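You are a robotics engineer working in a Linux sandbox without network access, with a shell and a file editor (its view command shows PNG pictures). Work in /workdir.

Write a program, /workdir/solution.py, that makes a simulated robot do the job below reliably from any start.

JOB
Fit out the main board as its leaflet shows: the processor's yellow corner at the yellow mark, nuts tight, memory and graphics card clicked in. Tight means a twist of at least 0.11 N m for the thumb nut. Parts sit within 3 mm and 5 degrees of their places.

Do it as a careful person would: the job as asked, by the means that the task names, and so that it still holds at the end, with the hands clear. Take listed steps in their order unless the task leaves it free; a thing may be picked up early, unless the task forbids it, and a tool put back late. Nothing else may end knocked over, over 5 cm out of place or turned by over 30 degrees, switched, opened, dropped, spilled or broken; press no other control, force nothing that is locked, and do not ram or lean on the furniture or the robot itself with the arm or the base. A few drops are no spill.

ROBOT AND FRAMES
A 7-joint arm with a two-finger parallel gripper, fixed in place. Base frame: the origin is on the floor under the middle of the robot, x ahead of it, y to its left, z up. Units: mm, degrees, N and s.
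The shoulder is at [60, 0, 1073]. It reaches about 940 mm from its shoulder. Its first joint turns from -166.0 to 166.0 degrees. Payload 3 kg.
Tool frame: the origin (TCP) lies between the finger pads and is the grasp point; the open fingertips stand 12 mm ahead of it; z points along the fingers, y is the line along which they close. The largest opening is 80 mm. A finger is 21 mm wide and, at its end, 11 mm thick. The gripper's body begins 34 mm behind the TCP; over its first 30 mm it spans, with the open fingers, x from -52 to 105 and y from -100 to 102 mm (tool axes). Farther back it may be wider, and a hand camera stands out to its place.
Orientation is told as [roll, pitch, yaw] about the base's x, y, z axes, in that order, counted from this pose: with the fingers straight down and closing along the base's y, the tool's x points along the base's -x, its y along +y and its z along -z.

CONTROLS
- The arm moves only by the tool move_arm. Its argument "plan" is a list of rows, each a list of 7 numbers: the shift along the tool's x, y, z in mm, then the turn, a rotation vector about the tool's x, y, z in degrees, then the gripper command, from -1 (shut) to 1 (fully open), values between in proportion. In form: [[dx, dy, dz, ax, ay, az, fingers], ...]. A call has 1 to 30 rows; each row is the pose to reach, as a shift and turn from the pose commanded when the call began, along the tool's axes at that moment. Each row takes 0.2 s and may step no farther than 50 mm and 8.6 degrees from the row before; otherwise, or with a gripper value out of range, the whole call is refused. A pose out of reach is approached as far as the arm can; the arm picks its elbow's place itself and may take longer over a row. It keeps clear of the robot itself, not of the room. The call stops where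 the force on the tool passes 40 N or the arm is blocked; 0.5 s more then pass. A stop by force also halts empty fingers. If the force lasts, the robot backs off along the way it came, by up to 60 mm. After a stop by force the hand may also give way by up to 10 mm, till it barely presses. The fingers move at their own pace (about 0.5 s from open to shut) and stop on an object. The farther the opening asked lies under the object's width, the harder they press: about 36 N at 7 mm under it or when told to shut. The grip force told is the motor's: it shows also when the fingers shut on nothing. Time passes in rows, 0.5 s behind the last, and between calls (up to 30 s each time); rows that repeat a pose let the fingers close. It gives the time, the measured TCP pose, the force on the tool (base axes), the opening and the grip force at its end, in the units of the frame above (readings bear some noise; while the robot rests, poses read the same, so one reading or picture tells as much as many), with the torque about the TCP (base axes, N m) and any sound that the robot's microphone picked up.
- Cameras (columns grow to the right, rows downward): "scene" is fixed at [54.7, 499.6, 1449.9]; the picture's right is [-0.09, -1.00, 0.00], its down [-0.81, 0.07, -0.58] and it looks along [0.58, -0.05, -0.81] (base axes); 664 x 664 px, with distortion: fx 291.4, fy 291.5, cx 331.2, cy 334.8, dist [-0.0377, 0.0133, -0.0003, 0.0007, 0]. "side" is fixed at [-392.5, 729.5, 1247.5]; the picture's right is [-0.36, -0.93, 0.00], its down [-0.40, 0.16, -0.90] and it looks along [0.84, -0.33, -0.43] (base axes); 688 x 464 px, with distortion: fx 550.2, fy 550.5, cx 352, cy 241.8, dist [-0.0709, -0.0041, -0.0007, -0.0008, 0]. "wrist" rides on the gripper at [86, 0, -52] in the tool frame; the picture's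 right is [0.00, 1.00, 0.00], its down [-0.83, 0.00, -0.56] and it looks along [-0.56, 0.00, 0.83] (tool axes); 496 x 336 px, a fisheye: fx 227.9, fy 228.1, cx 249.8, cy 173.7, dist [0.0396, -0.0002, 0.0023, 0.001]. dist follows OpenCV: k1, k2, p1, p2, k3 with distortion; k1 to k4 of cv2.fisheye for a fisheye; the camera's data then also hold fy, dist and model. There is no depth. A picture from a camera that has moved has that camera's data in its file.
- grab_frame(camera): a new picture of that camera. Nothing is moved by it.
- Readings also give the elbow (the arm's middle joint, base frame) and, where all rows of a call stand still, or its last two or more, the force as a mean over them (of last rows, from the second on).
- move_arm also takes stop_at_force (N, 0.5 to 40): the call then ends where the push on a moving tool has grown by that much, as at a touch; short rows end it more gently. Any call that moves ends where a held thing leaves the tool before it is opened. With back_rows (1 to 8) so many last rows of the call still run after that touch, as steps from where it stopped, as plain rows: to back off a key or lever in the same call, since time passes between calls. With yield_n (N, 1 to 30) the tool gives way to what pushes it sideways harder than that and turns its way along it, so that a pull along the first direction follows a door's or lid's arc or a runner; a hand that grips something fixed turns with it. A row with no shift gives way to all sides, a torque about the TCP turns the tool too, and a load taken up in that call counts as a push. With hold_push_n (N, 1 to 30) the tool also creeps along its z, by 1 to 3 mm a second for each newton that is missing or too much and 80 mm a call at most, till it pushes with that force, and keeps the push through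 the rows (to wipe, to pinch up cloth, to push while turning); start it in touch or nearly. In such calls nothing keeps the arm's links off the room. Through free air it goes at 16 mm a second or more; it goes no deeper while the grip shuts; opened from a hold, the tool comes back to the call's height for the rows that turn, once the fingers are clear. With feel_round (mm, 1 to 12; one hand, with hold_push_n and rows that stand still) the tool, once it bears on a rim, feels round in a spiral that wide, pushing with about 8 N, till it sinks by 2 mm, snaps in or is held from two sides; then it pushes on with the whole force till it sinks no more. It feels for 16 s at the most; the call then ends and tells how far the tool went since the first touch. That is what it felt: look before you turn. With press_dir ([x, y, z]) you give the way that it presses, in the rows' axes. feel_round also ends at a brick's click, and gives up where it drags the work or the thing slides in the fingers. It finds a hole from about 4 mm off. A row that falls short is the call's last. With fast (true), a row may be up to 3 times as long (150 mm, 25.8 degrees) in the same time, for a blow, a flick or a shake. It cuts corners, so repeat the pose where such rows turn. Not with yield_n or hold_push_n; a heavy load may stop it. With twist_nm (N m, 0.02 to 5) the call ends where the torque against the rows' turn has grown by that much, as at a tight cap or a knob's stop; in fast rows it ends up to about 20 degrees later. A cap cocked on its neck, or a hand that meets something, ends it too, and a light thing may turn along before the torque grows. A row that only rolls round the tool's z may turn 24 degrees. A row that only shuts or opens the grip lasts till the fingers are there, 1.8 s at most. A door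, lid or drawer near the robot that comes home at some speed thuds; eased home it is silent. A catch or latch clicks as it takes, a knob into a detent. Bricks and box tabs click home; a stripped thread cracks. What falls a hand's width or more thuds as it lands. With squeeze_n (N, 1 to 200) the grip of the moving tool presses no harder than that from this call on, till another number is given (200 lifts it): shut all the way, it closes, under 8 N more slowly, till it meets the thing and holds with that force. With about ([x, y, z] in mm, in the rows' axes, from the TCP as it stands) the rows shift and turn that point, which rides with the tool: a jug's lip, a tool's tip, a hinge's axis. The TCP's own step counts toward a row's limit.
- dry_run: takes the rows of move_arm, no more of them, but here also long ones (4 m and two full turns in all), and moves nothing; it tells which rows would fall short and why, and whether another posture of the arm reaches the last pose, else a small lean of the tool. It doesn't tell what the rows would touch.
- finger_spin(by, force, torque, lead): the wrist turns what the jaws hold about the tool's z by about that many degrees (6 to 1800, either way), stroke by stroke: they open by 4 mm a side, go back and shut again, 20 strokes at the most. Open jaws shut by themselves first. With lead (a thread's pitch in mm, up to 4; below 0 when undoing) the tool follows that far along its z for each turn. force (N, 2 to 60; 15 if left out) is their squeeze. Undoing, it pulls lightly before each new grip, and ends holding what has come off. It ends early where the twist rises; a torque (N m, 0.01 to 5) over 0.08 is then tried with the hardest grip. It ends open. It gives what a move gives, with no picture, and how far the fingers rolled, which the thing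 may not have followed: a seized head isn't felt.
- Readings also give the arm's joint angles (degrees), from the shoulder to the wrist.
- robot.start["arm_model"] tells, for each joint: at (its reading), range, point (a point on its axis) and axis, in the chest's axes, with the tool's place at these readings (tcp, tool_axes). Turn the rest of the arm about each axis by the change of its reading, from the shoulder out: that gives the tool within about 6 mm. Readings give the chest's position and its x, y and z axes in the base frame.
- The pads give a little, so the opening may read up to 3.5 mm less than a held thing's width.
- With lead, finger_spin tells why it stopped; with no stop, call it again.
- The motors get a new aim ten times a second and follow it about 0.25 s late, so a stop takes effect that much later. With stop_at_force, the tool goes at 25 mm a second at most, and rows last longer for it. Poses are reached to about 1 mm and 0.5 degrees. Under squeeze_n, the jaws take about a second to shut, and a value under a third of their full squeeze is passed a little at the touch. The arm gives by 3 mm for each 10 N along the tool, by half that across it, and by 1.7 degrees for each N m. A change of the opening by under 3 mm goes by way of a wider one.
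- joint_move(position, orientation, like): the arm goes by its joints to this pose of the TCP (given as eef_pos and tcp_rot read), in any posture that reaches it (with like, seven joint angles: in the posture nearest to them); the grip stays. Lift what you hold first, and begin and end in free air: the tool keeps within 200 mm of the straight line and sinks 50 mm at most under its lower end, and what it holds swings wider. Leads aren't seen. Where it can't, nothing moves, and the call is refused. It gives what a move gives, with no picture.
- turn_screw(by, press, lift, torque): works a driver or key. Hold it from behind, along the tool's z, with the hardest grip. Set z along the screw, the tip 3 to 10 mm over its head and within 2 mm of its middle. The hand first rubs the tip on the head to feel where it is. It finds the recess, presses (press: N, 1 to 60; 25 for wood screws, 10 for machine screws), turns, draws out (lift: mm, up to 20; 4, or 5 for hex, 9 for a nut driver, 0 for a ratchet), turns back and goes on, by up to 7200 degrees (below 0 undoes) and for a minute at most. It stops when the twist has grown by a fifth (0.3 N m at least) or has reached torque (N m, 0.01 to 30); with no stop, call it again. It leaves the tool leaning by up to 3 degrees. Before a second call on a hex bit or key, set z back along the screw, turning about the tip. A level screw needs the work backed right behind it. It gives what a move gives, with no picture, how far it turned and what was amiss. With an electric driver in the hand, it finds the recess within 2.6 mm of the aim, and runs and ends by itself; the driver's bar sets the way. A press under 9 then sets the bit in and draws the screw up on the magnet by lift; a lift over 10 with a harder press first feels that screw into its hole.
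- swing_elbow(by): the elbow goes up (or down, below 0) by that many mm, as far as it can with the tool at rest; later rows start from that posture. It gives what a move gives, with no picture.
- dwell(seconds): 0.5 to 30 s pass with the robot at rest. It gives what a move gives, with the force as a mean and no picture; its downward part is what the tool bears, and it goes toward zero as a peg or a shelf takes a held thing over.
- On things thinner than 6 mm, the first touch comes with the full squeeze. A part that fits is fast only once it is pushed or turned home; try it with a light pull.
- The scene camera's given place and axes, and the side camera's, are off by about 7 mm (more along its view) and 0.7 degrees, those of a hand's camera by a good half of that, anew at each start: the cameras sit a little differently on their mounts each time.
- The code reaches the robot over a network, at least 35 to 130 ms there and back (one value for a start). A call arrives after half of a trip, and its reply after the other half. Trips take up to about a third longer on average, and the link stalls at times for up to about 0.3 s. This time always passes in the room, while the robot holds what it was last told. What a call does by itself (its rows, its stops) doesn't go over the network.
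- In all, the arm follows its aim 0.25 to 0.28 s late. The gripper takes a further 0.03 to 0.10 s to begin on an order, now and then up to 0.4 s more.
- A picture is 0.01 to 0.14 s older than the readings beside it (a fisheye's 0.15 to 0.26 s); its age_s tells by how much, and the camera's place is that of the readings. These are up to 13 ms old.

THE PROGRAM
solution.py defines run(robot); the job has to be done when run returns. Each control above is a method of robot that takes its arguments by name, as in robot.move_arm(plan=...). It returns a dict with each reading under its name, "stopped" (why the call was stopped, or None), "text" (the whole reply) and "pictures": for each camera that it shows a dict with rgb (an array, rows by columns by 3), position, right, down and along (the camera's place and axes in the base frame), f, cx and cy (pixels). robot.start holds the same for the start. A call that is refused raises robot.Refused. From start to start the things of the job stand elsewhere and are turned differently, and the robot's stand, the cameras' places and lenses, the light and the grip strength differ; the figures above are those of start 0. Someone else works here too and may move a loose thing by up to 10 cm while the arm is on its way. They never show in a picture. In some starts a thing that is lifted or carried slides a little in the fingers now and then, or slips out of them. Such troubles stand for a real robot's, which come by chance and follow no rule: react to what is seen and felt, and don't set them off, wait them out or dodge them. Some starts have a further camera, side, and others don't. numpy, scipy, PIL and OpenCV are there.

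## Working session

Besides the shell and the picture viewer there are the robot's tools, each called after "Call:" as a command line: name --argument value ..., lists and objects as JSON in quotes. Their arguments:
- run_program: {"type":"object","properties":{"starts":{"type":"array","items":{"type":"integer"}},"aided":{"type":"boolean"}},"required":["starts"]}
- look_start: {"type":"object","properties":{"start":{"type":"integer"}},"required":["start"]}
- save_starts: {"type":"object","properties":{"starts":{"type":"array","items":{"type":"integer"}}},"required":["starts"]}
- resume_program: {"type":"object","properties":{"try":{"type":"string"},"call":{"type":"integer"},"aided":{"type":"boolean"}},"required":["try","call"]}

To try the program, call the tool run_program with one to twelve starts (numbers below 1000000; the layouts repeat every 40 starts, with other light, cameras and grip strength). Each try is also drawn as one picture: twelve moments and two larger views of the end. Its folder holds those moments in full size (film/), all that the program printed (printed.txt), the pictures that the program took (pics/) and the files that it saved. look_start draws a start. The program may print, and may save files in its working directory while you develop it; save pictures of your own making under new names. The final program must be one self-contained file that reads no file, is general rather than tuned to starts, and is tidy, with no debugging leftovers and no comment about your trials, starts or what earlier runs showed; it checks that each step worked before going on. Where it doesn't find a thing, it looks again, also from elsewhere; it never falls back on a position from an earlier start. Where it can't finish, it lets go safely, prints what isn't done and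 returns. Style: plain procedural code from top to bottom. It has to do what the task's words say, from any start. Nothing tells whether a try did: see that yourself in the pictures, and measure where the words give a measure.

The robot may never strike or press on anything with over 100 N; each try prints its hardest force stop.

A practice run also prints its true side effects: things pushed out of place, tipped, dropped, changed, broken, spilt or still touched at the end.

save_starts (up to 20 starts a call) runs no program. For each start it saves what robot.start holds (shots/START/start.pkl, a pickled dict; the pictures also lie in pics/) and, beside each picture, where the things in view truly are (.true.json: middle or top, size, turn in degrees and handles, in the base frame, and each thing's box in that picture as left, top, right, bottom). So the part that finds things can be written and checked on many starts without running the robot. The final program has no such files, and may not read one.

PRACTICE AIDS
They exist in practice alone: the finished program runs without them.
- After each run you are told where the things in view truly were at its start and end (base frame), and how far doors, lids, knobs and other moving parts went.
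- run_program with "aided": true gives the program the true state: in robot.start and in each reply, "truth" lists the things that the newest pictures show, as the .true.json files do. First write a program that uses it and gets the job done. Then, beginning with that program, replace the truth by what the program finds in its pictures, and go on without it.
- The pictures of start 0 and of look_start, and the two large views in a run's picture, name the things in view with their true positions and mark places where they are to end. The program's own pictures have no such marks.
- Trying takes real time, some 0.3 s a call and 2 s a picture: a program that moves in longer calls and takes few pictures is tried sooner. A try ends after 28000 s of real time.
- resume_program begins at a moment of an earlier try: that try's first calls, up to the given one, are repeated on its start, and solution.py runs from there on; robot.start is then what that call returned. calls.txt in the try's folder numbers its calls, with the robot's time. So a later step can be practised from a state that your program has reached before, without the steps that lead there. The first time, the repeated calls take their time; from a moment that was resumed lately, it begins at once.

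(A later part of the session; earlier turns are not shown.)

```bash
cd /workdir && cat src/10_geometry.py src/30_models.py src/35_room.py
```

```text
import cv2
import numpy as np
from scipy.spatial.transform import Rotation

UP = np.array([0.0, 0.0, 1.0])
DOWNWARD = np.diag([-1.0, 1.0, -1.0, 1.0])  # the tool with tcp_rot = [0, 0, 0]


# ---------------------------------------------------------------- frames (4 x 4 matrices, mm and degrees)

def frame(at=(0, 0, 0), turn=(0, 0, 0)):
    """A frame from a place and a rotation vector."""
    result = np.eye(4)
    result[:3, :3] = Rotation.from_rotvec(np.array(turn, float), degrees=True).as_matrix()
    result[:3, 3] = at
    return result


def shift(x=0.0, y=0.0, z=0.0):
    return frame((x, y, z))


def spin(x=0.0, y=0.0, z=0.0):
    return frame(turn=(x, y, z))


def inverse(pose):
    return np.linalg.inv(pose)


def carry(pose, points):
    """Points given in a frame, told in the frame's parent."""
    return np.asarray(points, float) @ pose[:3, :3].T + pose[:3, 3]


def turn_of(pose):
    return Rotation.from_matrix(pose[:3, :3]).as_rotvec(degrees=True)


def yaw_of(pose):
    return np.degrees(np.arctan2(-pose[0, 1], pose[1, 1]))


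def tilt_of(pose):
    return np.degrees(np.arccos(np.clip(pose[2, 2], -1, 1)))


def wrap(angle):
    return (angle + 180.0) % 360.0 - 180.0


def unit(vectors):
    vectors = np.asarray(vectors, float)
    return vectors / np.maximum(np.linalg.norm(vectors, axis=-1, keepdims=True), 1e-9)


def gap(first, second):
    """Distance and angle between two frames."""
    step = inverse(first) @ second
    return np.linalg.norm(step[:3, 3]), np.linalg.norm(turn_of(step))


# ---------------------------------------------------------------- the things' shapes (mm)

BRIGHT, DARK = (0.4, 0.3, 0.3), (-0.4, -0.3, -0.3)
NOT_GREEN, GREEN = (1, 0, 0), (-0.7, 1, -0.3)
YELLOW, RED, BLUE, PINK = (0.6, 0.4, -1), (1, -0.7, -0.3), (-1, 0.3, 0.7), (0.9, -1.5, 0.6)
GOLD, BRASS, SILVER = (0.35, 0.2, -1), (0.08, 0.92, -1), (-0.2, 0.4, 0.8)

TABLE_Z = 740.0


def block_of(x, y, half_x, half_y, bottom, top):
    """A box as its low and high corners."""
    return np.array([x - half_x, y - half_y, bottom], float), np.array([x + half_x, y + half_y, top], float)


# Main board: origin in the middle of its green face, x toward the port block, y toward the graphics slot.
BOARD_Z = TABLE_Z + 27.4
STUDS = [(-39, -63), (39, 15), (39, -63), (-39, 15)]
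SLOTS_X = (-69, 69)
LOOKALIKES = {"memory stick": [(x, -92.4, 11) for x in SLOTS_X],  # the red latches; the yellow mark and the gold rings
              "processor": [(-28.5, -52.6, 0), *[(x, y, 2) for x in (-96, 96) for y in (-96, 96)]]}


def board_outline():
    guide = np.vstack([edge((23.55, 12, 5.9), (23.55, 23.55, 5.9), UP, NOT_GREEN),
                       edge((23.55, 23.55, 5.9), (12, 23.55, 5.9), UP, NOT_GREEN),
                       edge((20.3, 20.3, 5.9), (20.3, 12, 5.9), UP, BRIGHT),
                       edge((12, 20.3, 5.9), (20.3, 20.3, 5.9), UP, BRIGHT)])
    return np.vstack([
        polygon([(-35.1, -49.5), (-25.3, -58.9), (-25.3, -49.5)], 0.2, YELLOW),
        disc(0, 36, 3.9, 9.6, NOT_GREEN, 24),
        rectangle(-36.9, 60.9, 61.4, 70.5, 10.45, NOT_GREEN, 4),
        rectangle(-50, 50, -89.35, -86.75, 10.8, BRIGHT, 8),
        *[placed(shift(0, -24) @ spin(z=yaw), guide) for yaw in (0, 90, 180, 270)],
        *[disc(x, -80.9, 5.45, 2.5, BRIGHT, 6) for x in range(-27, 28, 9)],
        *[disc(x, y, 10.75, 5.3, NOT_GREEN) for x, y in STUDS],
        *[disc(x, y, 1.75, 2.3, YELLOW, 6) for x in (-96, 96) for y in (-96, 96)],
        *[rectangle(x - 4.3, x + 4.3, -96.85, -87.95, 13.1, RED) for x in SLOTS_X],
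        *[rectangle(x - 4.3, x + 4.3, 39.9, 48.85, 13.1, NOT_GREEN) for x in SLOTS_X]])


BOARD = board_outline()
BOARD_BOXES = [block_of(0, 0, 112.5, 112.5, -27, -0.5), block_of(95.5, -29, 8.5, 59, 0, 19.5),
               block_of(-94.5, -42.5, 5.5, 26.5, 0, 12), block_of(0, -92.5, 50, 5.5, 0, 10),
               block_of(10, 91, 60, 5.5, 0, 11.7), block_of(12, 66, 48, 4, 0, 9.5),
               block_of(0, -81, 30, 3, 0, 5.5), block_of(0, 36, 8, 8, 0, 4), block_of(0, -24, 20, 20, 0, 3),
               *[block_of(x, y - 24, 4, 4, 0, 6) for x in (-20, 20) for y in (-20, 20)],
               *[block_of(x, -24, 4, 72, 0, 8) for x in SLOTS_X],
               *[block_of(x, y, 4.3, 4.5, 0, 13) for x in SLOTS_X for y in (-92.4, 44.4)],
               *[block_of(x, y, half, half, 0, top) for x, y in STUDS for half, top in ((4.5, 11), (1.5, 23))]]

# Parts holder: origin in the middle of its pink face, y away from the robot.
HOLDER_Z = TABLE_Z + 9
HOLDER = np.vstack([placed(spin(z=yaw), edge((15 - half, -other, 0), (half - 15, -other, 0), UP, PINK, 6))
                    for yaw, half, other in ((0, 122.4, 160), (90, 160, 122.4), (180, 122.4, 160), (270, 160, 122.4))])
PEDESTAL = (59.3, -120.3)
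HOLDER_BOXES = [block_of(0, 0, 122.5, 160, -9, 0), block_of(*PEDESTAL, 15, 15, 0, 9), block_of(45, 0, 20, 20, 0, 6),
                *[block_of(x, -128, 2, 2, 0, 8) for x in (7, -30, -67, -104)],
                *[block_of(x, y, 10.5, 8.5, 0, 15) for x in (-97.5, -47.5) for y in (-51, 39)],
                *[block_of(x, y, 10, 4, 0, 30) for x in (-52, 50) for y in (94, 141)],
                block_of(0, 121.5, 72, 11.5, 0, 11)]
CARD_HOME = (1, 117.8, 56.4)


# The parts have their origins in their middles, and their axes as they lie on the board.

PROCESSOR = np.vstack([polygon([(-18.2, -18.2), (-3.3, -18.2), (-18.2, -3.3)], 2.6, YELLOW, 1.5),
                       rectangle(-19.3, 19.3, -19.3, 19.3, 2.0, SILVER, 3)])


def cooler_outline(eye):
    arm = np.vstack([disc(55.2, 0, -6.55, 2.65, DARK, 8), np.roll(disc(55.2, 0, -6.55, 7.45, SILVER, 14), 3, 0)[:7],
                     edge((38, -7.45, -6.55), (55, -7.45, -6.55), UP, SILVER, 3),
                     edge((55, 7.45, -6.55), (38, 7.45, -6.55), UP, SILVER, 3)])
    arms = np.vstack([placed(spin(z=yaw), arm) for yaw in (45, 135, 225, 315)])
    side = np.vstack([edge((22.05, -16, 9.5), (22.05, 16, 9.5), UP, BLUE, 4), disc(17.5, 17.5, 9.9, 1.7, NOT_GREEN, 6)])
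    return np.vstack([arms[~hidden_by(eye, arms[:, :3], [block_of(0, 0, 25, 25, -6, 9)])],
                      *[placed(spin(z=yaw), side) for yaw in (0, 90, 180, 270)],
                      *[disc(x, 0, 12.3, 8.15, NOT_GREEN, 20) for x in (-10.5, 10.5)],
                      *[disc(x, 0, 12.3, 2.65, DARK, 8) for x in (-10.5, 10.5)]])


def nut_outline(eye):
    head, neck = drum_contour(eye, 7.9, 1.1, 13, GOLD, 24), drum_contour(eye, 5.05, -12.8, 1.1, GOLD)
    return np.vstack([head[~behind_drum(eye, head[:, :3], 5.5, -13, -1)],
                      neck[~behind_drum(eye, neck[:, :3], 8.5, 0.5, 13)]])


def stick_face(side):
    """A frame in a memory stick: x along it, y toward its top, z out of the face on that side."""
    return spin(y=90 * side) @ spin(z=90 * side)


def memory_outline(eye):
    side = 1 if eye[0] > 0 else -1
    cap = box_contour(eye, (-3.48, -61.1, 15.2), (3.48, -42.1, 20.5), RED, 1.2)
    cap[cap[:, 2] < 15.3, 0] = 3.48 * side
    if abs(unit(eye)[0]) < 0.62 and eye[2] > 0:
        top = chain([(3.47, -42), (3.47, 61.1), (-3.47, 61.1), (-3.47, -42)], 20.5, SILVER, (4, 1, 4))
        return np.vstack([cap, top])
    bar = box_contour(eye, (-3.48, -42, 15.2), (3.48, 61.1, 20.5), SILVER, 6)
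    face = np.vstack([chain([(-61.2, 9), (-61.2, -13.6), (61.2, -13.6), (61.2, 9)], 3.4, BRIGHT, (4, 7, 4)),
                      chain([(-66.2, -16.5), (-66.2, -20.1), (66.2, -20.1), (66.2, -16.5)], 0.65, GOLD, (2, 7, 2))])
    return np.vstack([cap[::2], bar[bar[:, 2] > 17], placed(stick_face(side), face)])


def card_outline(eye):
    stripes = [polygon([(x, -30), (x + 5.5, -30), (x + 25.55, 33.1), (x + 20.05, 33.1)], 0, BLUE, 7)
               for x in (-71.3, -61.35, -51.4)]
    plate = np.vstack([*stripes, rectangle(-84.15, 79.9, -43, 45.95, 0, BRIGHT, 10)])
    rows = [placed(shift(y=-18.4) @ spin(x=90), plate)]
    for x, top, left, right in ((-66.3, 5.1, -5.2, 1.7), (-59.6, 5.1, 1.7, -2), (-47.1, 5.7, 2.8, -3.5),
                                (-37.85, 5.7, 3.1, -4.5), (-18.6, 5.7, 3.1, 2.5)):  # the stems of the maker's name
        stem = [(x + 1.1, right), (x + 1.1, top), (x - 1.1, top), (x - 1.1, left)]
        rows += [chain(stem, 50.05, BRIGHT, (2, 2, 2), 0.4),
                 chain([(x - 1.1, -5.2), (x + 1.1, -5.2)], 50.05, BRIGHT, (2,))]
    rim = chain([(80, 15.35), (-84.1, 15.35), (-84.1, -15.35), (80, -15.35)], 46.8, DARK, (6.5, 4, 6.5))
    rim[:, 9:12] = unit(eye - rim[:, :3])
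    rim[:, 6:9] = unit(np.cross(rim[:, 9:12], rim[:, 3:6]))
    rim[:, :3] -= 3 * rim[:, 6:9]  # the cover's edges are rounded
    rows.append(rim[rim[:, 8] < 0.05])
    if eye[0] > 75:  # the bracket's top
        rows.append(chain([(84.7, 18.2), (83.25, 18.2), (83.25, -18.2), (84.7, -18.2)], 56.7, BRIGHT, (2, 2.5, 2), 0.4))
    if eye[0] > 88:  # its ports
        rows += [placed(shift(84.55) @ spin(y=90), rectangle(z, z + 16, -12.55, -6.3, 0, DARK, 4))
                 for z in (-32.5, -7.9)]
    return np.vstack(rows)


def tipped(angle, height, yaw_step):
    return [(frame(turn=angle * np.array(axis)), height, yaw_step)
            for axis in ((1, 0, 0), (-1, 0, 0), (0, 1, 0), (0, -1, 0))]


# For each part: its outline, how many of its points must be in sight, and its boxes; the coloured spot that gives it
# away (place, mix, least tint, size); the ways it rests (turn, height of its middle, step between the yaws tried) and
# how far such a pose may be off; the ways it may lie after a fall; and the places that the holder has for it.
PARTS = {
    "processor": {
        "outline": PROCESSOR, "points": 35, "boxes": [block_of(0, 0, 20, 20, -2, 2)],
        "spot": ((-13.2, -13.2, 2.6), GOLD, 0.14, 10), "rests": [(spin(), 7, 6)], "slack": (5, 5, 5, 1, 1, 5),
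        "falls": [(spin(), 16, 6), *tipped(18, 9, 6)], "homes": [(*PEDESTAL, 11)]},
    "water block": {
        "outline": cooler_outline, "points": 80,
        "boxes": [block_of(0, 0, 25, 25, -12, 10),
                  *[block_of(x * k, y * k, 7, 7, -10, -6.5) for x in (-1, 1) for y in (-1, 1) for k in (30, 39)]],
        "spot": ((0, 0, 10), BLUE, 0.12, 44), "rests": [(spin(), 16, 6)], "slack": (6, 6, 6, 6, 6, 6),
        "falls": [(spin(), 30, 6), *tipped(18, 24, 6)], "homes": [(45, 0, 18)]},
    "thumb nut": {
        "outline": nut_outline, "points": 16,
        "boxes": [block_of(0, 0, 7, 7, 1, 13), block_of(0, 0, 4.5, 4.5, -13, 1)],
        "spot": ((0, 0, 3), BRASS, 0.42, 20),
        "rests": [(spin(), 13, 360), (spin(x=180), 13, 360), (spin(x=90), 8, 20)], "slack": (4, 4, 0.5, 0.5, 0.5, 10),
        "falls": [(spin(x=tilt), height, 20) for tilt, height in ((30, 14), (65, 12), (90, 16), (115, 11))],
        "homes": []},
    "memory stick": {
        "outline": memory_outline, "points": 45, "boxes": [block_of(0, 0, 3.3, 66.5, -20.5, 20.5)],
        "spot": ((0, -51.7, 18), PINK, 0.54, 9), "rests": [(spin(), 20.5, 2)], "slack": (4, 4, 0.7, 0.3, 0.3, 4),
        "falls": [(spin(), 32, 3), (spin(y=180), 20.5, 3),
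                  *[(spin(x=pitch) @ spin(y=side * tilt), height, 3) for side in (-1, 1)
                    for pitch, tilt, height in ((0, 90, 4), (0, 90, 19), (0, 60, 13), (0, 30, 20), (0, 130, 16),
                                                (13, 85, 17), (-13, 85, 17))]],
        "homes": [(-47.5, -5, 20.5), (-97.5, -5, 20.5)]},
    "graphics card": {
        "outline": card_outline, "points": 80,
        "boxes": [block_of(0, 0, 85, 18.5, -45, 50), block_of(84, 0, 1, 18.5, 50, 57),
                  block_of(0, -14, 45, 1, -56, -45)],
        "spot": ((-47, -18.5, 4), BLUE, 0.12, 34), "rests": [(spin(), 56, 4)], "slack": (8, 8, 2, 2, 1, 5),
        "falls": [(spin(x=-tilt), height, 4) for tilt, height in
                  ((0, 66), (-25, 57), (20, 51), (45, 46), (60, 39), (75, 30), (90, 18.5))],
        "homes": [CARD_HOME]},
}
FALLEN_SLACK = (8, 8, 8, 12, 12, 8)
PLATES = ("memory stick", "graphics card")  # they stand on edge, and click in

# The leaflet's steps: each part and its place on the board.
STEPS = [("processor", shift(0, -24, 5.4)),
         ("water block", shift(0, -24, 19.4)),
         *[("thumb nut", shift(x, y, 25.9)) for x, y in STUDS],
         *[("memory stick", shift(x, -24, 22.9)) for x in SLOTS_X],
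         ("graphics card", shift(12, 80, 58.5))]


# ---------------------------------------------------------------- keeping clear of things

def box_points(boxes, step):
    """Points that fill the boxes."""
    grids = [np.meshgrid(*[np.linspace(a, b, int(np.ceil((b - a) / step)) + 1) for a, b in zip(low, high)])
             for low, high in boxes]
    return np.vstack([np.stack(grid, -1).reshape(-1, 3) for grid in grids])


HAND_BOXES = [block_of(0, 0, 26, 102, -46, -34), block_of(0, 0, 32, 102, -110, -46), block_of(0, 0, 50, 50, -220, -110),
              block_of(70, 0, 44, 15, -90, -42), block_of(-41, 0, 11, 15, -90, -44), block_of(-39, 0, 7, 65, -95, -55)]
HAND_POINTS = box_points(HAND_BOXES, 14)


def hand_points(opening):
    """Points of the hand in the tool frame."""
    return np.vstack([HAND_POINTS, box_points(finger_boxes(opening), 6)])


def moving_points():
    """Points of the hand as it is now, and of what it holds."""
    held, points = state["held"], hand_points(state["width"])
    return np.vstack([points, carry(held["pose"], box_points(PARTS[held["kind"]]["boxes"], 10))]) if held else points


def fitted_things():
    return [(state["board"] @ place, PARTS[kind]["boxes"]) for kind, place in state["fitted"]]


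def loose_things(parts):
    return [(part["pose"], PARTS[part["kind"]]["boxes"]) for part in parts]


def obstacles(but=None):
    """The known things as frames with their boxes."""
    things = [(np.eye(4), [block_of(0, 0, 2000, 2000, TABLE_Z - 200, TABLE_Z)])]
    things += [(state[name], boxes) for name, boxes in (("board", BOARD_BOXES), ("holder", HOLDER_BOXES))
               if name in state]
    return things + loose_things(part for part in state["loose"] if part is not but) + fitted_things()


def distances(points, things, most=20.0):
    """The distance from each point to the things, up to a most; below 0 inside them."""
    flat = points.reshape(-1, 3)
    least = np.full(len(flat), most)
    for pose, boxes in things:
        local, (lows, highs) = carry(inverse(pose), flat), np.array(boxes, float).transpose(1, 0, 2)
        near = np.flatnonzero(((local > lows.min(0) - most) & (local < highs.max(0) + most)).all(1))
        if len(near):
            local = local[near].T
            close = ((lows < local.max(1) + most) & (highs > local.min(1) - most)).all(1)
            for low, high in zip(lows[close, :, None], highs[close, :, None]):
                beyond = np.maximum(low - local, local - high)
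                apart = np.linalg.norm(np.maximum(beyond, 0), axis=0) + np.minimum(beyond.max(0), 0)
                least[near] = np.minimum(least[near], apart)
    return least.reshape(points.shape[:-1])


def clearance(points, things):
    return distances(points, things).min()


def room_along(poses, points, things):
    return clearance(np.vstack([carry(pose, points) for pose in poses]), things)


def lies_on(name, half_x, half_y, place):
    return (np.abs(carry(inverse(state[name]), place)[:2]) < (half_x, half_y)).all()


def on_holder(place):
    return lies_on("holder", 122.5, 160, place)


def on_board(place):
    return lies_on("board", 112.5, 112.5, place)


def ground_under(place):
    """The height of the face that a thing at this place would rest on."""
    if on_board(place):
        return BOARD_Z
    spot = carry(inverse(state["holder"]), place)[:2]
    tops = [high[2] for low, high in HOLDER_BOXES[:3] if (spot > low[:2]).all() and (spot < high[:2]).all()]
    return HOLDER_Z + max(tops) if tops else TABLE_Z
```

```bash
cd /workdir && cat src/40_motion.py src/50_find.py
```

```text
# ---------------------------------------------------------------- moving the arm

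SHOULDER = np.array([60.0, 0.0, 1073.0])
STRETCH = 704.0  # farthest place of the wrist from the shoulder that is used
CLEAR_Z = 830.0  # low things that the job does not use end under this height
CARRY_Z = 803.0  # and those next to the holder under this

state = {}


class Trouble(Exception):
    """A step did not work, and may be tried again."""


class Impasse(Exception):
    """The job cannot go on."""


def note(reply):
    """Keeps a reply's readings."""
    pose = np.eye(4)
    pose[:3, :3] = Rotation.from_euler("xyz", reply["tcp_rot"], degrees=True).as_matrix() @ DOWNWARD[:3, :3]
    pose[:3, 3] = reply["eef_pos"]
    state.update(reply=reply, tool=pose, width=reply["width"])
    if "snap" in str(reply.get("heard")) or "click" in str(reply.get("heard")):
        state["clicked"] = True
    return reply


def begin(robot):
    note(robot.start)
    told = make_view(robot.start["pictures"]["wrist"])["told"]
    state.update(robot=robot, aim=state["tool"], opening=state["width"], mount=inverse(state["tool"]) @ told,
                 loose=[], fitted=[], met=[], slides=[], empty=[], held=None, placed=None, surveyed=False,
                 clicked=False, drawn=np.eye(4))


def send(poses, **options):
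    """One call of move_arm through these poses. Tells whether it ran to its end."""
    steps = [inverse(state["aim"]) @ pose for pose in poses]
    fingers = float(np.clip(state["opening"] / 40 - 1, -1, 1))
    plan = [[*map(float, step[:3, 3]), *map(float, turn_of(step)), fingers] for step in steps]
    reply = note(state["robot"].move_arm(plan=plan, **options))
    ended = reply["stopped"] is None and "out of reach" not in reply["text"]
    resting = len(poses) > 1 and np.allclose(poses[-1], poses[-2])
    adrift = "hold_push_n" in options or (resting and gap(poses[-1], state["tool"])[0] > 3.5)  # a push shifts the aim
    debug("   adrift", D(inverse(state["tool"]) @ poses[-1]), options, only=adrift and ended)
    state["aim"] = poses[-1] if ended and not adrift else state["tool"]
    return ended


def bearing(place):
    """The direction from the shoulder to a place."""
    return np.degrees(np.arctan2(place[1] - SHOULDER[1], place[0] - SHOULDER[0]))


def wrist_roll(pose):
    """The last joint's angle at a pose, about; of the two ways round, the one nearer the joint's middle."""
    return wrap(bearing(pose[:3, 3]) - yaw_of(pose) + 45) - 45


def wrist_bend(pose):
    """The last joint but one's angle at a pose, about."""
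    flange = carry(pose, (0, 0, -207)) - SHOULDER
    lean = np.arctan2(pose[:3, 2] @ unit(flange * (1, 1, 0)), -pose[2, 2])
    out, up = np.hypot(*flange[:2]) - 88 * np.cos(lean), flange[2] - 88 * np.sin(lean)
    span, upper_arm, forearm = np.hypot(out, up), 326.6, 392.8
    fold = np.arccos(np.clip((forearm ** 2 + span ** 2 - upper_arm ** 2) / (2 * forearm * span), -1, 1))
    return 78 + np.degrees(np.arctan2(up, out) - fold - lean)


def overreach(pose):
    """By how much a tool pose lies beyond the arm's stretch; below 0 within it."""
    flange = carry(pose, (0, 0, -207)) - SHOULDER
    along = flange @ pose[:3, 2]
    return np.hypot(along, np.linalg.norm(flange - along * pose[:3, 2]) - 88) - STRETCH


def path(start, goal, step):
    """Poses on the straight way between two poses, rolling the way that the wrist allows."""
    roll = wrap(yaw_of(goal) - yaw_of(start))
    expected = state["reply"]["joint angles"][6] + wrap(bearing(goal[:3, 3]) - bearing(start[:3, 3])) - roll
    if abs(roll) > 25:
        roll += 360 * round((expected - wrist_roll(goal)) / 360)
    lean = turn_of(inverse(spin(z=roll) @ start) @ goal)
    way = goal[:3, 3] - start[:3, 3]
    count = max(1, int(np.ceil(max(np.linalg.norm(way) / step, (abs(roll) + np.linalg.norm(lean)) / 8.3) - 0.01)))
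    poses = []
    for share in np.arange(1, count + 1) / count:
        poses.append(spin(z=roll * share) @ start @ frame(turn=lean * share))
        poses[-1][:3, 3] = start[:3, 3] + way * share
    return poses


def follow(poses, **options):
    """Takes the tool through the poses. Tells whether it got to the last."""
    rows = [row for before, pose in zip([state["aim"], *poses], poses) for row in path(before, pose, 48)]
    return all(send(rows[first:first + 24], **options) for first in range(0, len(rows), 24))


def move(goal, step=45.0, rest=0, **options):
    return follow(path(state["aim"], goal, step) + [goal] * rest, **options)


def go(goal, **options):
    """A move through free air."""
    if not move(goal, **options):
        raise Trouble("the arm was stopped on its way")


def raised(pose, height):
    return shift(z=height) @ pose


def withdrawn(tool, distance):
    """The tool drawn back from a grip: upward, or along its fingers if one of them stands over the other."""
    return tool @ shift(z=-distance) if abs(tool[2, 1]) > 0.2 else raised(tool, distance)


def at_height(pose, z):
    return raised(pose, z - pose[2, 3])


def within_reach(pose):
    """The pose, drawn level toward the shoulder as far as the arm's stretch asks."""
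    while overreach(pose) > 0:
        pose = shift(*(2 * unit((SHOULDER - pose[:3, 3]) * (1, 1, 0)))) @ pose
    return pose


def too_low(pose, points):
    """By how much the hand, or what it carries between holder and board, is lower than is safe among unknown things."""
    floor = CLEAR_Z if state["surveyed"] else CLEAR_Z + 50
    lowest = carry(pose, points)[:, 2].min() + (CLEAR_Z - CARRY_Z if state["held"] else 0)
    return floor - min(lowest, carry(pose, HAND_POINTS)[:, 2].min())


def travel(goal, rest=2):
    """Up, across above the things on the way, and down to the goal."""
    start, points, things = state["aim"], moving_points(), obstacles()
    for rise in range(0, 200, 10):
        ends = [raised(pose, max(too_low(pose, points) + rise, 0)) for pose in (start, goal)]
        across = [within_reach(pose) for pose in path(*ends, 28)[:-1]] + ends[1:]
        if room_along(across, points, things) > 14:
            break
    if not follow(path(start, ends[0], 30) + across + path(ends[1], goal, 30) + [goal] * rest):
        raise Trouble("the arm was stopped on its way")


def settle(goal, within=0.4):
    """Brings the tool exactly to a nearby pose: small strokes work the joints' friction off."""
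    for _ in range(5):
        if not follow(path(state["aim"], goal, 5) + [raised(goal, 0.2 * (row % 2)) for row in range(1, 7)]):
            raise Trouble("the arm was stopped on its way")
        error = state["tool"][:3, 3] - goal[:3, 3]
        turn_error = turn_of(inverse(goal) @ state["tool"])
        if np.linalg.norm(error * (1, 1, 0.6)) < within and np.linalg.norm(turn_error) < within:
            return
        state["aim"] = shift(*(0.6 * error)) @ state["aim"] @ frame(turn=0.6 * turn_error)


def downward():
    """The way down in the axes of the tool."""
    return list(map(float, -state["aim"][2, :3]))


def push_down(force, rows, **options):
    send([state["aim"]] * rows, hold_push_n=force, press_dir=downward(), **options)


def set_fingers(opening, squeeze=200):
    """Opens or shuts the fingers to so many mm."""
    state["opening"] = opening
    send([state["aim"]] * 2, squeeze_n=squeeze)


def snap():
    """A wrist picture; the tool must have come to rest."""
    picture = state["robot"].grab_frame(camera="wrist")["pictures"]["wrist"]
    return make_view(picture, state["tool"], state["width"])


def viewpoint(target, distance, yaw, dip):
    """The tool pose at which the camera looks at a target along a yaw, dip degrees below level."""
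    camera_dip = np.degrees(np.arcsin(state["mount"][2, 2]))
    pose = spin(z=yaw) @ spin(y=dip - camera_dip) @ DOWNWARD
    pose[:3, 3] = np.array(target) - carry(pose @ state["mount"], (0, 0, distance))
    return pose


def look(target, distance, yaw, dip):
    """Goes to a viewpoint, no lower than is safe, and takes a picture."""
    pose, points, things = within_reach(viewpoint(target, distance, yaw, dip)), moving_points(), obstacles()
    while too_low(pose, points) > 0 or clearance(carry(pose, points), things) < 15:
        pose = within_reach(raised(pose, 5))
    travel(pose)
    return snap()


# ---------------------------------------------------------------- finding the things

SURE, CLEAR = 0.63, 0.72  # a part counts as found, and as known beyond doubt, if so much of its outline shows
FARTHEST = 950.0  # things are looked for up to so far from the shoulder


def rough_places(name, mix, least, size, z):
    """Where a large coloured thing may lie: where it was last seen, by the fixed camera, by sweeping the hand's."""
    if name in state:
        yield state[name][:3, 3]
    middle = np.array([SHOULDER[0] + 300, 0, z])
    scene = make_view(state["robot"].grab_frame(camera="scene")["pictures"]["scene"])
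    near = [place for place in patches(scene, middle, 950, mix, least, size)
            if 250 < np.linalg.norm((place - SHOULDER)[:2]) < FARTHEST]
    yield from near[:2]
    for yaw in (45, 0, 90, -45):
        spot = carry(shift(*SHOULDER[:2]) @ spin(z=yaw), (620, 0, z))
        yield from patches(look(spot, 400, yaw, 75), spot, 350, mix, least, size, 1)


def board_in_sight(eye):
    """The board's outline, less what the fitted parts and the held one hide."""
    things = fitted_things()
    if state["held"]:
        things.append((state["tool"] @ state["held"]["pose"], PARTS[state["held"]["kind"]]["boxes"]))
    rows = BOARD
    for pose, boxes in things:
        to_part = inverse(pose) @ state["board"]
        rows = rows[~hidden_by(carry(to_part, eye), carry(to_part, rows[:, :3]), boxes)]
    return rows


def spot_board(view, near):
    """The board's pose in one picture, and the share of its outline that shows there."""
    found = None, 0.0
    for place in patches(view, near, 230, GREEN, 0.15, 170, 1):
        for span, step in ((24, 4), (65, 5)):
            if found[1] < 0.5:
                guesses = search(BOARD, place, span, step, yawed(range(0, 360, 3)), view, 2.5)
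                found = best_fit(board_in_sight, guesses, [view], (8, 8, 8, 0, 0, 5))
    return found


def find_board():
    """Finds the main board from above."""
    for place in rough_places("board", GREEN, 0.15, 170, BOARD_Z):
        for yaw in (0, 40):
            view = look(place, 290, bearing(place) + yaw, 80)
            pose, share = spot_board(view, place)
            if share > 0.4:
                return pose, view
    raise Trouble("the main board was not found")


def calibrate():
    """Finds the board and, by seeing it from all sides, the camera's true place on the hand."""
    told = state["mount"]
    for _ in range(3):
        board, view = find_board()
        views = [view] + [look(board[:3, 3], distance, bearing(board[:3, 3]) + yaw, dip)
                          for yaw, distance, dip in ((-70, 200, 58), (0, 220, 40), (75, 200, 62), (150, 200, 72))]
        board, _ = fit(BOARD, board, views, (8, 8, 8, 0, 0, 2), (14, 11, 8, 6, 4, 3, 2, 2), (5, 5, 5, 1, 1, 1))
        debug("calibrated", P(board), state["mount"][:3, 3])
        if min(fit(BOARD, board, [view], (0.2, 0.2, 0.2, 0, 0, 0), (2,))[1] for view in views) > 0.45:
            state["board"] = board
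            return
        state["mount"] = told
    raise Trouble("the camera could not be calibrated on the main board")


def see_board(view):
    """Brings the board's pose up to date from a picture. Tells whether it lay about where it was before."""
    board, share = fit(board_in_sight, state["board"], [view], (3, 3, 0.1, 0, 0, 1), (8, 5, 3, 2, 2))
    debug("board", D(inverse(state["board"]) @ board), round(share, 2))
    if share > 0.4:
        state["board"] = board
    return share > 0.4


def check_board():
    """Looks at the board from above, and searches for it if it has been moved."""
    place = state["board"][:3, 3]
    if not see_board(look(place, 240, bearing(place), 70)):
        state["board"] = at_height(find_board()[0], place[2])
        place = state["board"][:3, 3]
        if not see_board(look(place, 220, bearing(place) + 60, 65)):
            raise Trouble("the main board was not found")


def find_holder():
    """Finds the parts holder from above; returns the picture."""
    for place in rough_places("holder", PINK, 0.2, 240, HOLDER_Z):
        for turn in (0, -50):
            view = look(place, 330, bearing(place) + turn, 75)
            for middle in patches(view, place, 250, PINK, 0.2, 240, 1):
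                guesses = search(HOLDER, middle, 126, 6, yawed(bearing(middle) + np.arange(-150, -61, 2)), view, 4)
                guesses += [state["holder"]] if "holder" in state else []
                holder, share = best_fit(HOLDER, guesses, [view], (8, 8, 0.1, 0, 0, 4))
                debug("holder", P(holder), round(share, 2))
                if share > 0.41:
                    state["holder"] = holder
                    return view
    raise Trouble("the parts holder was not found")


def plainest(kind, views, place):
    """The views in the form that best shows a loose part at this place, with the fitted parts as screens."""
    if kind == "thumb nut":  # against the dark board, only the plain light tells exactly where its edges are
        views = [dict(by_hue(view), plain=view) if on_board(place) else by_hue(view) for view in views]
    return [dict(view, screens=fitted_things()) for view in views]


def resting_guesses(kind, rests, view, patch):
    """Likely poses of a part that rests in one of these ways with its coloured spot on the line of sight to a patch."""
    spot, _, _, size = PARTS[kind]["spot"]
    eye = camera_of(view)[:3, 3]
    levels = [BOARD_Z, *(HOLDER_Z + high[2] for _, high in HOLDER_BOXES[1:3]), HOLDER_Z, TABLE_Z]
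    guesses = []
    for turn, height, yaw_step in rests:
        rise = height + carry(turn, spot)[2]
        places = [eye + (patch - eye) * (z + rise - eye[2]) / (patch[2] - eye[2]) for z in levels]
        place = min(places, key=lambda place: abs(ground_under(place) + rise - place[2]))
        turns = yawed(range(0, 360, yaw_step), turn @ shift(*-np.array(spot)))
        guesses += search(PARTS[kind]["outline"], place, max(0.4 * size, 4), max(size / 10, 2), turns, view, 1.5,
                          1 if len(rests) > 1 else 2)
    return guesses


def loose_fit(kind, guess, views, slack):
    """A loose part fitted to the views. Its share counts less if it has fallen, and where it would sink into things."""
    fallen = slack == FALLEN_SLACK
    reaches = (9, 7, 5, 3, 2, 2) if fallen else (7, 5, 3, 2, 2)
    pose, share = fit(PARTS[kind]["outline"], guess, views, slack, reaches, least=PARTS[kind]["points"])
    if any(other == kind and gap(state["board"] @ place, pose)[0] < 15 for other, place in state["fitted"]):
        share = 0.0
    if fallen:
        sunk = -clearance(carry(pose, box_points(PARTS[kind]["boxes"], 8)), obstacles()[:3] + fitted_things())
        share -= 0.05 + 0.015 * max(sunk - 2, 0)
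    return {"kind": kind, "pose": pose, "share": share, "slack": slack}


def clearest(parts):
    return max(parts, key=lambda part: part["share"])


def sighting(kind, views, patch):
    """The part whose coloured spot shows at a patch of the last view: at rest as usual, or else fallen."""
    model, views = PARTS[kind], plainest(kind, views, patch)
    found = [loose_fit(kind, guess, views, model["slack"])
             for guess in resting_guesses(kind, model["rests"], views[-1], patch)]
    if clearest(found)["share"] < CLEAR:
        for guess in resting_guesses(kind, model["falls"], views[-1], patch):
            found.append(loose_fit(kind, guess, views[-1:], FALLEN_SLACK))
        if len(views) > 1:  # one view tells their distance poorly
            fallen = sorted((part for part in found if part["slack"] == FALLEN_SLACK), key=lambda part: -part["share"])
            found = [part for part in found if part["slack"] != FALLEN_SLACK]
            for part in fallen[:4]:
                sight = unit(part["pose"][:3, 3] - camera_of(views[-1])[:3, 3])
                found += [loose_fit(kind, shift(*(k * sight)) @ part["pose"], views, FALLEN_SLACK) for k in (-9, 0, 9)]
    return clearest(found)


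def hints(kind, view, middle, span):
    """Places where a part's coloured spot may show: on the holder's places for it, then on patches of its colour."""
    spot, mix, least, size = PARTS[kind]["spot"]
    for home in PARTS[kind]["homes"]:
        place = carry(state["holder"] @ shift(*home), [spot])
        if np.linalg.norm(place - middle) < span and in_sight(view, place).all():
            yield place[0]
    found = patches(plainest(kind, [view], middle)[0], middle, span, mix, least, size, 16)
    found = [patch for patch in found if np.linalg.norm((patch - SHOULDER)[:2]) < FARTHEST]
    yield from [patch for patch in found if not explained(kind, view, patch)][:wanted(kind) + 4]


def explained(kind, view, patch):
    """Tells whether a patch shows a fitted part, a thing of like colour, or a place that has been found empty."""
    eye, spot = camera_of(view)[:3, 3], PARTS[kind]["spot"][0]
    places = [carry(state["board"] @ place, spot) for other, place in state["fitted"] if other == kind]
    places += [carry(state["board"], place) for place in LOOKALIKES.get(kind, ())]
    places += [place for other, place in state["empty"] if other == kind]
    if kind == "processor":
        places += [part["pose"][:3, 3] for part in state["loose"]
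                   if part["kind"] == "thumb nut" and part["share"] > CLEAR]
    return any(np.linalg.norm(np.cross(place - eye, unit(patch - eye))) < 9 for place in places)


def remember(kind, view, patch):
    """Notes the loose part that shows at a patch, unless it is known better."""
    seen = sighting(kind, [view], patch)
    same = [part for part in state["loose"] if part["kind"] == kind and gap(part["pose"], seen["pose"])[0] < 14]
    if seen["share"] > 0.47 and not same:
        state["loose"].append(seen)
    elif same and seen["share"] > same[0]["share"]:
        same[0].update(seen)


def expect(kind, pose):
    """Notes a loose part where it has been left."""
    state["loose"].append({"kind": kind, "pose": pose, "share": 1.0, "slack": FALLEN_SLACK})


def forget(part):
    state["loose"] = [other for other in state["loose"] if other is not part]


def wanted(kind):
    """How many parts of a kind are still to be fitted."""
    return sum(other == kind for other, _ in STEPS) - sum(other == kind for other, _ in state["fitted"])


def missing(kind):
    """Tells whether fewer parts of a kind have been seen clearly than are still to be fitted."""
    return sum(part["kind"] == kind and part["share"] > SURE for part in state["loose"]) < wanted(kind)


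def survey(needed=PARTS, first=(), aside=0):
    """Looks over the given places, the holder and its surroundings, till the needed kinds of parts are found."""
    state["loose"] = []
    view = find_holder()
    middle = carry(state["holder"], (0, 0, 20))
    spots = [(-90, -80, 40), (40, -60, -50), (-120, 40, -40), (150, 100, 30), (200, -120, 0), (-250, -100, 0),
             (0, 200, 0), (400, 0, 0)]
    spots = [(place, 0) for place in first] + [(carry(state["holder"], (x, y, 20)), turn) for x, y, turn in spots]
    spots += [(state["board"][:3, 3], turn) for turn in (-60, 60, 150)]
    for index, (place, turn) in enumerate([*spots, (None, 0)]):
        for kind in filter(missing, reversed(PARTS)):
            for patch in hints(kind, view, middle, 270):
                remember(kind, view, patch)
                if not missing(kind):
                    break
        if place is None or (index > 0 and not any(map(missing, needed))):
            break
        middle = place
        view = look(middle, 230, bearing(middle) + turn + aside, 66)
    ranked = sorted(state["loose"], key=lambda part: -part["share"])
    debug("survey", *["\n   %s %s %.2f" % (p["kind"], P(p["pose"]), p["share"]) for p in ranked])
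    state["loose"] = [part for kind in PARTS for part in [p for p in ranked if p["kind"] == kind][:wanted(kind)]]
    state["surveyed"] = True


def loose_parts(kind):
    """The loose parts of a kind; if none is known, they are searched for from several sides."""
    for aside in (0, 80, -80, None):
        parts = [part for part in state["loose"] if part["kind"] == kind]
        if parts:
            return parts
        if aside is not None:
            survey([kind], aside=aside)
    raise Impasse(f"no {kind} was found")
```

```bash
cd /workdir && cat dev/t_drop.py dev/dl.sh dev/env.py dev/tail_common.py; cat dev/mc.py; ls runs | tail -30; df -h . | tail -1
```

```text
# ======== drop test: parts are let fall on the way to the board, and have to be got back
rng = np.random.default_rng()
def drop_on_way(place):
    kind = state["held"]["kind"]
    seat = cheapest(seats(kind, place, inverse(state["held"]["pose"])), lambda seat: crowding(over(seat, 4), state["width"] + 9, obstacles()))[1]
    goal = over(seat, ENTRY[kind][0] + 18)
    global follow
    real, got = follow, []
    follow = lambda poses, **o: got.append(poses) or True
    travel(goal); follow = real
    poses = got[0]
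    rows = [row for before, pose in zip([state["aim"], *poses], poses) for row in path(before, pose, 48)][:-2]
    k = int(np.clip(round(len(rows) * rng.uniform(LOW, 1.1)), 2, len(rows)))
    rows = (rows + rows[-1:] * 3)[:k + 2]
    plan = []
    for i, pose in enumerate(rows):
        step = inverse(state["aim"]) @ pose
        plan.append([*map(float, step[:3, 3]), *map(float, turn_of(step)), -1.0 if i < k - 1 else float((state["held"]["width"] + 7) / 40 - 1)])
    note(state["robot"].move_arm(plan=plan[:30])); state["aim"] = state["tool"]
    set_fingers(0)
    print("DROPPED", kind, "row", k, "of", len(rows) - 2, P(state["tool"]))
def drops(kind, place, count):
    for i in range(count):
        persist(take, kind, place)
        if i: print("REGAINED", kind)
        drop_on_way(place)
        state["slides"] = []; state["met"] = []
        persist(recover)
    persist(take, kind, place)
    print("REGAINED", kind)
def quick_tighten(seat, height):
    state["held"] = None
    spin_nut(seat, height, by=400, force=20, torque=0.08)
def trial(robot):
    global tighten, check_fitted
    begin(Counted(robot)); calibrate(); survey()
    tighten = quick_tighten; check_fitted = lambda kind, seat: None
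    try:
        for index, (kind, place) in enumerate(STEPS[:len(COUNTS)]):
            debug("=====", kind)
            if kind not in ("processor", "graphics card"): persist(clear_holder)
            if COUNTS[index]: drops(kind, place, COUNTS[index])
            if index < len(COUNTS) - 1: persist(install, kind, place)
    except (Trouble, Impasse, robot.Refused) as trouble:
        print(f"Stopped: {trouble}.")
#!/bin/bash
# dl.sh run_start : compact log of a drop test
grep -v '^  #\|^held\|^board\|^aim\|^holder\|^survey\|^   [a-z ]* (\|adrift\|^ t ' /workdir/runs/$1/log.txt | sed -e 's/ M \[[^]]*\]//' -e 's/stopped in row \([0-9]*\): the force on the tool changed by as much a*/TOUCH \1/' -e 's/np.float64//g' | cut -c1-${2:-150}
import sys,pickle,time,glob,warnings; sys.path.insert(0,'/workdir/dev'); warnings.simplefilter('ignore')
for f in sorted(glob.glob('/workdir/src/*.py')): exec(compile(open(f).read(),f,'exec'))
from mont import mont
brief=print
def debug(*a,only=True): only and print(*a)
def D(T): return '(%.2f %.2f %.2f | %.2f %.2f %.2f)' % (*T[:3, 3], *turn_of(T))
state.update(loose=[],fitted=[],held=None,met=[],empty=[],placed=None)
from lib import grid
np.set_printoptions(suppress=True,precision=2,linewidth=200)
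def load(run):
    d=f'/workdir/runs/{run}' if 'start' in run else glob.glob(f'/workdir/runs/{run}*')[0]
    L=pickle.load(open(d+'/log.pkl','rb')); fs=[f for f in sorted(glob.glob(d+'/pics/*_wrist.png'),key=lambda f:int(f.split('/')[-1].split('_')[0])) if '/000_' not in f][-len(L['views']):]
    for v,f in zip(L['views'],fs):
        raw=v['raw'] if 'raw' in v else cv2.imread(f)[...,::-1]
        v['image']=cv2.GaussianBlur(raw.astype(np.float32)**GAMMA,(0,0),.5)**(1/GAMMA)
    state.update(L['state']); return L,L['views']
def P(T): return "(%.2f %.2f %.2f | yaw %.2f tilt %.2f)" % (*T[:3, 3], yaw_of(T), tilt_of(T))
def gam(im): return (255*(np.clip(im,0,255)/255)**0.75*1.1).clip(0,255).astype(np.uint8)[...,::-1].copy()
def ortho(vs,T,hx,hy,res,step=10):
    X,Y=np.meshgrid(np.arange(-hx,hx+1e-6,res),np.arange(hy,-hy-1e-6,-res))
    Q=carry(T,np.stack([X,Y,0*X],-1))
    A=np.array([np.where(in_sight(v,Q)[...,None],colours_at(v,project(v,Q)),np.nan) for v in vs])
    return grid(gam(np.nan_to_num(np.nanmedian(A,axis=0))),hx,hy,res,step)
def overlay(v,items,scale=3,pad=25,full=False):
    im=cv2.resize(gam(v['image']),None,fx=scale,fy=scale,interpolation=cv2.INTER_CUBIC); allp=[]
    for o,T in items:
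        eye=carry(inverse(T),camera_of(v)[:3,3]); r=o(eye) if callable(o) else o
        r=r[(unit(eye-r[:,:3])*r[:,9:12]).sum(1)>.12]; r=r[in_sight(v,carry(T,r[:,:3]))]
        u=(project(v,carry(T,r[:,:3]))+.5)*scale-.5; allp.append(u)
        for q in u: cv2.circle(im,tuple(int(round(x*8)) for x in q),9,(255,0,255),-1,cv2.LINE_AA,3)
    u=np.vstack(allp) if allp else []
    if len(u) and not full:
        a=np.maximum(u.min(0)-pad*scale,0).astype(int); b=(u.max(0)+pad*scale).astype(int); im=im[a[1]:b[1],a[0]:b[0]]
    return im
def refine(build,par,T,vs,slack,reach=(4,3,2,2,2),fixed=(),pslack=2.0,quiet=False):
    """joint fit of shape parameters (dict) and pose"""
    from scipy.optimize import least_squares
    keys=[k for k in par if k not in fixed]; fr=np.flatnonzero(slack)
    for rr in reach:
        ms=[];eyes=[]
        for v in vs:
            eye=carry(inverse(T),camera_of(v)[:3,3]); o=build(par); o=o(eye) if callable(o) else o
            ms.append(match_edges(v,np.c_[o,np.arange(len(o))],T,rr)); eyes.append(eye)
        w=np.concatenate([m['weight'] for m in ms]); n0=[len(o)]
        def f(x):
            d=np.zeros(6); d[fr]=x[:len(fr)]; p=dict(par); p.update({k:par[k]+x[len(fr)+i] for i,k in enumerate(keys)})
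            o=build(p); mm=[dict(m,rows=(o(e) if callable(o) else o)[m['rows'][:,15].astype(int)]) for m,e in zip(ms,eyes)]
            return misses(vs,mm,T@frame(d[:3],d[3:]),state['mount']),p,T@frame(d[:3],d[3:])
        n=len(fr)+len(keys); r=f(np.zeros(n))[0]
        def col(e):
            try: return (f(e*.002)[0]-r)/.002
            except IndexError: return -(f(-e*.002)[0]-r)/.002
        J=np.array([col(e) for e in np.eye(n)]).T; s=np.zeros(n)
        for sc in rr*np.array([.6,.4,.25,.2,.2]):
            t=w/(1+((r+J@s)/sc)**2)**2; H=J.T@(J*t[:,None])+np.diag(np.r_[1/np.array(slack,float)[fr]**2,np.full(len(keys),pslack**-2)]); s=-np.linalg.solve(H,J.T@(t*r))
        par={**par,**{k:par[k]+s[len(fr)+i] for i,k in enumerate(keys)}}; d=np.zeros(6); d[fr]=s[:len(fr)]; T=T@frame(d[:3],d[3:])
    sd=np.sqrt(np.diag(np.linalg.inv(H)))*.5; e=r+J@s
    if not quiet: print(P(T),'share %.2f'%np.mean(w*np.exp(-.5*(e/.7)**2)),' '.join(f'{k}={par[k]:.2f}({sd[len(fr)+i]:.2f})' for i,k in enumerate(keys)))
    return par,T
def big(v,p,r=70,s=4):
    u=project(v,np.array([p]))[0].astype(int); im=np.pad(gam(v['image']),((3*r,3*r),(3*r,3*r),(0,0))); u+=2*r
    return cv2.resize(im[u[1]:u[1]+2*r,u[0]:u[0]+2*r],None,fx=s,fy=s,interpolation=cv2.INTER_CUBIC)

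def at(v): state.update(mount=v['mount'],board=v['board'],holder=v.get('holder'),held=v.get('held'),fitted=v.get('fitted',[]),tool=v['tool']); return v
def joint(build,par,groups,reach=(4,3,2,2,2),fixed=(),pslack=2.0):
    """groups: dicts with views,T,slack(,T0 prior centre); shared shape parameters"""
    keys=[k for k in par if k not in fixed]; nk=len(keys)
    for rr in reach:
        o0=build(par); os_=[build({**par,k:par[k]+.002}) for k in keys]; data=[]
        for g in groups:
            state['mount']=g['views'][0]['mount']; vs=g['views']; T=g['T']; g.setdefault('T0',T); g.setdefault('acc',np.zeros(6))
            eyes=[carry(inverse(T),camera_of(v)[:3,3]) for v in vs]
            tab=lambda o,e:(o(e) if callable(o) else o)
            ms=[match_edges(v,np.c_[tab(o0,e),np.arange(len(tab(o0,e)))],T,rr) for v,e in zip(vs,eyes)]
            w=np.concatenate([m['weight'] for m in ms]); r=misses(vs,ms,T,state['mount'])
            Jp=np.array([(misses(vs,ms,T@frame(d[:3],d[3:]),state['mount'])-r)/.002 for d in np.eye(6)*.002]).T
            Jk=np.zeros((len(r),nk))
            for i,o in enumerate(os_):
                ts=[tab(o,e) for e in eyes]
                if all(len(t)==len(tab(o0,e)) for t,e in zip(ts,eyes)): Jk[:,i]=(misses(vs,[dict(m,rows=t[m['rows'][:,15].astype(int)]) for m,t in zip(ms,ts)],T,state['mount'])-r)/.002
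            data.append((w,r,Jp,Jk))
        n=nk+6*len(groups); s=np.zeros(n)
        for sc in rr*np.array([.6,.4,.25,.2,.2]):
            H=np.zeros((n,n)); b=np.zeros(n); H[range(nk),range(nk)]=pslack**-2
            for j,(g,(w,r,Jp,Jk)) in enumerate(zip(groups,data)):
                ix=np.r_[:nk,nk+6*j:nk+6*j+6]; J=np.c_[Jk,Jp]; e=r+J@s[ix]; t=w/(1+(e/sc)**2)**2
                H[np.ix_(ix,ix)]+=J.T@(J*t[:,None]); b[ix]+=J.T@(t*r); pr=1/np.array(g['slack'],float)**2
                H[ix[nk:],ix[nk:]]+=pr; b[ix[nk:]]+=pr*g['acc']; g['share']=np.mean(w*np.exp(-.5*(e/.7)**2))
            s=-np.linalg.solve(H,b)
        par={**par,**{k:par[k]+s[i] for i,k in enumerate(keys)}}
        for j,g in enumerate(groups): d=s[nk+6*j:nk+6*j+6]; g['T']=g['T']@frame(d[:3],d[3:]); g['acc']=g['acc']+d
    sd=np.sqrt(np.diag(np.linalg.inv(H)))*.5
    print(' '.join(f'{k}={par[k]:.2f}({sd[i]:.2f})' for i,k in enumerate(keys)))
    return par


# ======== development hooks
import pickle, time, traceback, glob, os
np.set_printoptions(suppress=True, precision=2, linewidth=200)
_print = print
_out = open("log.txt", "w", buffering=1)
def debug(*a, only=True, **k):
    if only: _print(*a, file=_out)
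def print(*a, **k):
    debug(*a)
    if str(a[0] if a else "").startswith(("Stopped", "Not ", "END")): _print(*a)
LOG = {"views": [], "marks": {}, "calls": 0}
_snap = snap
def snap():
    v = _snap()
    import inspect
    v["tag"] = "/".join(f.function for f in inspect.stack()[1:5][::-1]); v["n"] = len(LOG["views"]); v["time"] = state["reply"]["time"]
    LOG["views"].append(dict(v, image=None, mount=state["mount"], board=state.get("board"), holder=state.get("holder"), held=dict(state["held"]) if state["held"] else None, fitted=list(state["fitted"])))
    print("  #%d t=%.0f"%(v["n"],v["time"]))
    return v
class Counted:
    def __init__(s, r): s.r = r; s.start = r.start; s.Refused = r.Refused
    def __getattr__(s, n):
        f = getattr(s.r, n)
        def g(*a, **k):
            LOG["calls"] += 1
            t = time.time(); r = f(*a, **k); c = LOG.setdefault("real", {}).setdefault(n, [0, 0]); c[0] += 1; c[1] += time.time() - t
            if r.get("stopped") and "changed by as much" not in r["stopped"] and "twist" not in r["stopped"]:
                import inspect
                print("   STOP", "/".join(f.function for f in inspect.stack()[1:6][::-1]), r["stopped"], r.get("stops so far"), "t", r.get("time"), r["contact_force"], r["eef_pos"])
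            if r.get("heard"): print("   heard", r["heard"], "t", r.get("time"))
            return r
        return g
def plain(): return {k: v for k, v in state.items() if k not in ("robot",)}
def mark(name):
    import copy
    LOG["marks"][name] = (LOG["calls"], copy.deepcopy({k: (v if k != "reply" else {a: b for a, b in v.items() if a != "pictures"}) for k, v in plain().items()}))
    print("MARK", name, "call", LOG["calls"], "t", state["reply"]["time"])
def restore(robot, run, name):
    L = pickle.load(open(glob.glob(f"/workdir/runs/{run}*/log.pkl")[0], "rb"))
    LOG["calls"], s = L["marks"][name]
    state.update(s); state["robot"] = Counted(robot)
def dump():
    LOG["state"] = {k: v for k, v in plain().items() if k != "reply"}
    pickle.dump(LOG, open("log.pkl", "wb"))
def P(T):
    return "(%.2f %.2f %.2f | yaw %.2f tilt %.2f)" % (*T[:3, 3], yaw_of(T), tilt_of(T))
def D(T): return "(%.2f %.2f %.2f | %.2f %.2f %.2f)" % (*T[:3, 3], *turn_of(T))
def brief(t=""):
    r = state["reply"]
    skip = ('stopped','text','time','eef_pos','tcp_rot','contact_force','mean force','moment','width','gripper_force','joint angles','elbow','chest position','chest axes','pictures','truth','stopped in row',"joints allow a turn about the tool's z of",'stops so far','arm_model')
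    print(t, "t", r["time"], "F", r.get("mean force", r["contact_force"]), "M", r["moment"], "w", r["width"], r["gripper_force"], "|", (r["stopped"] or "")[:60], {k: str(v)[:200] for k, v in r.items() if k not in skip and not k.startswith('stopped')} or "")
def truth(name):
    out = {}
    for cam in ("scene", "side"):
        for t in state["robot"].grab_frame(camera=cam)["truth"]:
            if t["name"] == name: out[tuple(t["centre"])] = shift(*t["centre"]) @ spin(z=t["yaw"])
    return list(out.values())
_run = run
def trial(robot): _run(Counted(robot))
T0 = time.time()
def run(robot):
    try: trial(robot)
    except Exception: traceback.print_exc(file=_out); _print("EXC", traceback.format_exc()[-300:])
    finally:
        print("END real %.0f cpu %.0f" % (time.time() - T0, time.process_time()), {k: (v[0], round(v[1])) for k, v in LOG.get("real", {}).items()}, "fitted", len(state.get("fitted", []))); dump()
exec(open('/workdir/dev/env.py').read())
from scipy.optimize import linprog
L,V=load('034_start224'); at(V[14]); state.update(met=[],slides=[],loose=[],drawn=np.eye(4))
def height(p,boxes):
    h=np.zeros(len(p))
    for lo,hi in boxes: h=np.where((p[:,0]>lo[0])&(p[:,0]<hi[0])&(p[:,1]>lo[1])&(p[:,1]<hi[1]),np.maximum(h,hi[2]),h)
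    return h
def settle_plate(x,y,yaw,hx,hy,hz,boxes):
    uv=np.array([(u,v,0) for u in np.arange(-hx,hx+.1,1.0) for v in np.arange(-hy,hy+.1,1.0)])
    T=shift(x,y)@spin(z=yaw); h=height(carry(T,uv),boxes)
    r=linprog([1,0,0],A_ub=-np.c_[np.ones(len(uv)),uv[:,:2]],b_ub=-h,bounds=[(None,None)]*3); z,a,b=r.x
    n=unit([-a,-b,1]); ax=np.cross(UP,n); R=frame(turn=unit(ax)*np.degrees(np.arcsin(np.linalg.norm(ax))))
    return T@shift(z=z)@R@shift(z=hz),h.max()
def samples(n,seed=0):
    rng=np.random.default_rng(seed); out=[]
    while len(out)<n:
        T,top=settle_plate(*rng.uniform(-85,85,2),rng.uniform(0,360),20,20,2.6,BOARD_BOXES)
        if top<22 and tilt_of(T)<25 and clearance(carry(T,box_points(PARTS['processor']['boxes'],2)),[(np.eye(4),BOARD_BOXES)])>-.5: out.append(T)
    return out
if __name__=='__main__':
  for T in [inverse(state['board'])@shift(517.17,291.58,770.27)@spin(z=-46.7)]+samples(int(sys.argv[1])):
    part={'kind':'processor','pose':state['board']@T}; t=time.time(); c=plan_grasp(part,STEPS[0][1])
    s=plan_slide(part,STEPS[0][1]) if c[0]>150 else (0,None)
    print(P(T),'direct %.0f'%c[0],'slide %.0f'%s[0],None if s[1] is None else state['board'][:3,:3].T@s[1],'%.1fs'%(time.time()-t),flush=True)
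033_start215
033_start216
033_start238
033_start241
033_start242
033_start281
034_start212
034_start213
034_start214
034_start217
034_start218
034_start219
034_start220
034_start221
034_start222
034_start223
034_start224
034_start225
035_start300
035_start303
035_start304
035_start305
035_start306
035_start307
035_start308
035_start309
035_start310
035_start311
035_start312
035_start313
/dev/vda        252G  4.2G   78G   6% /
```

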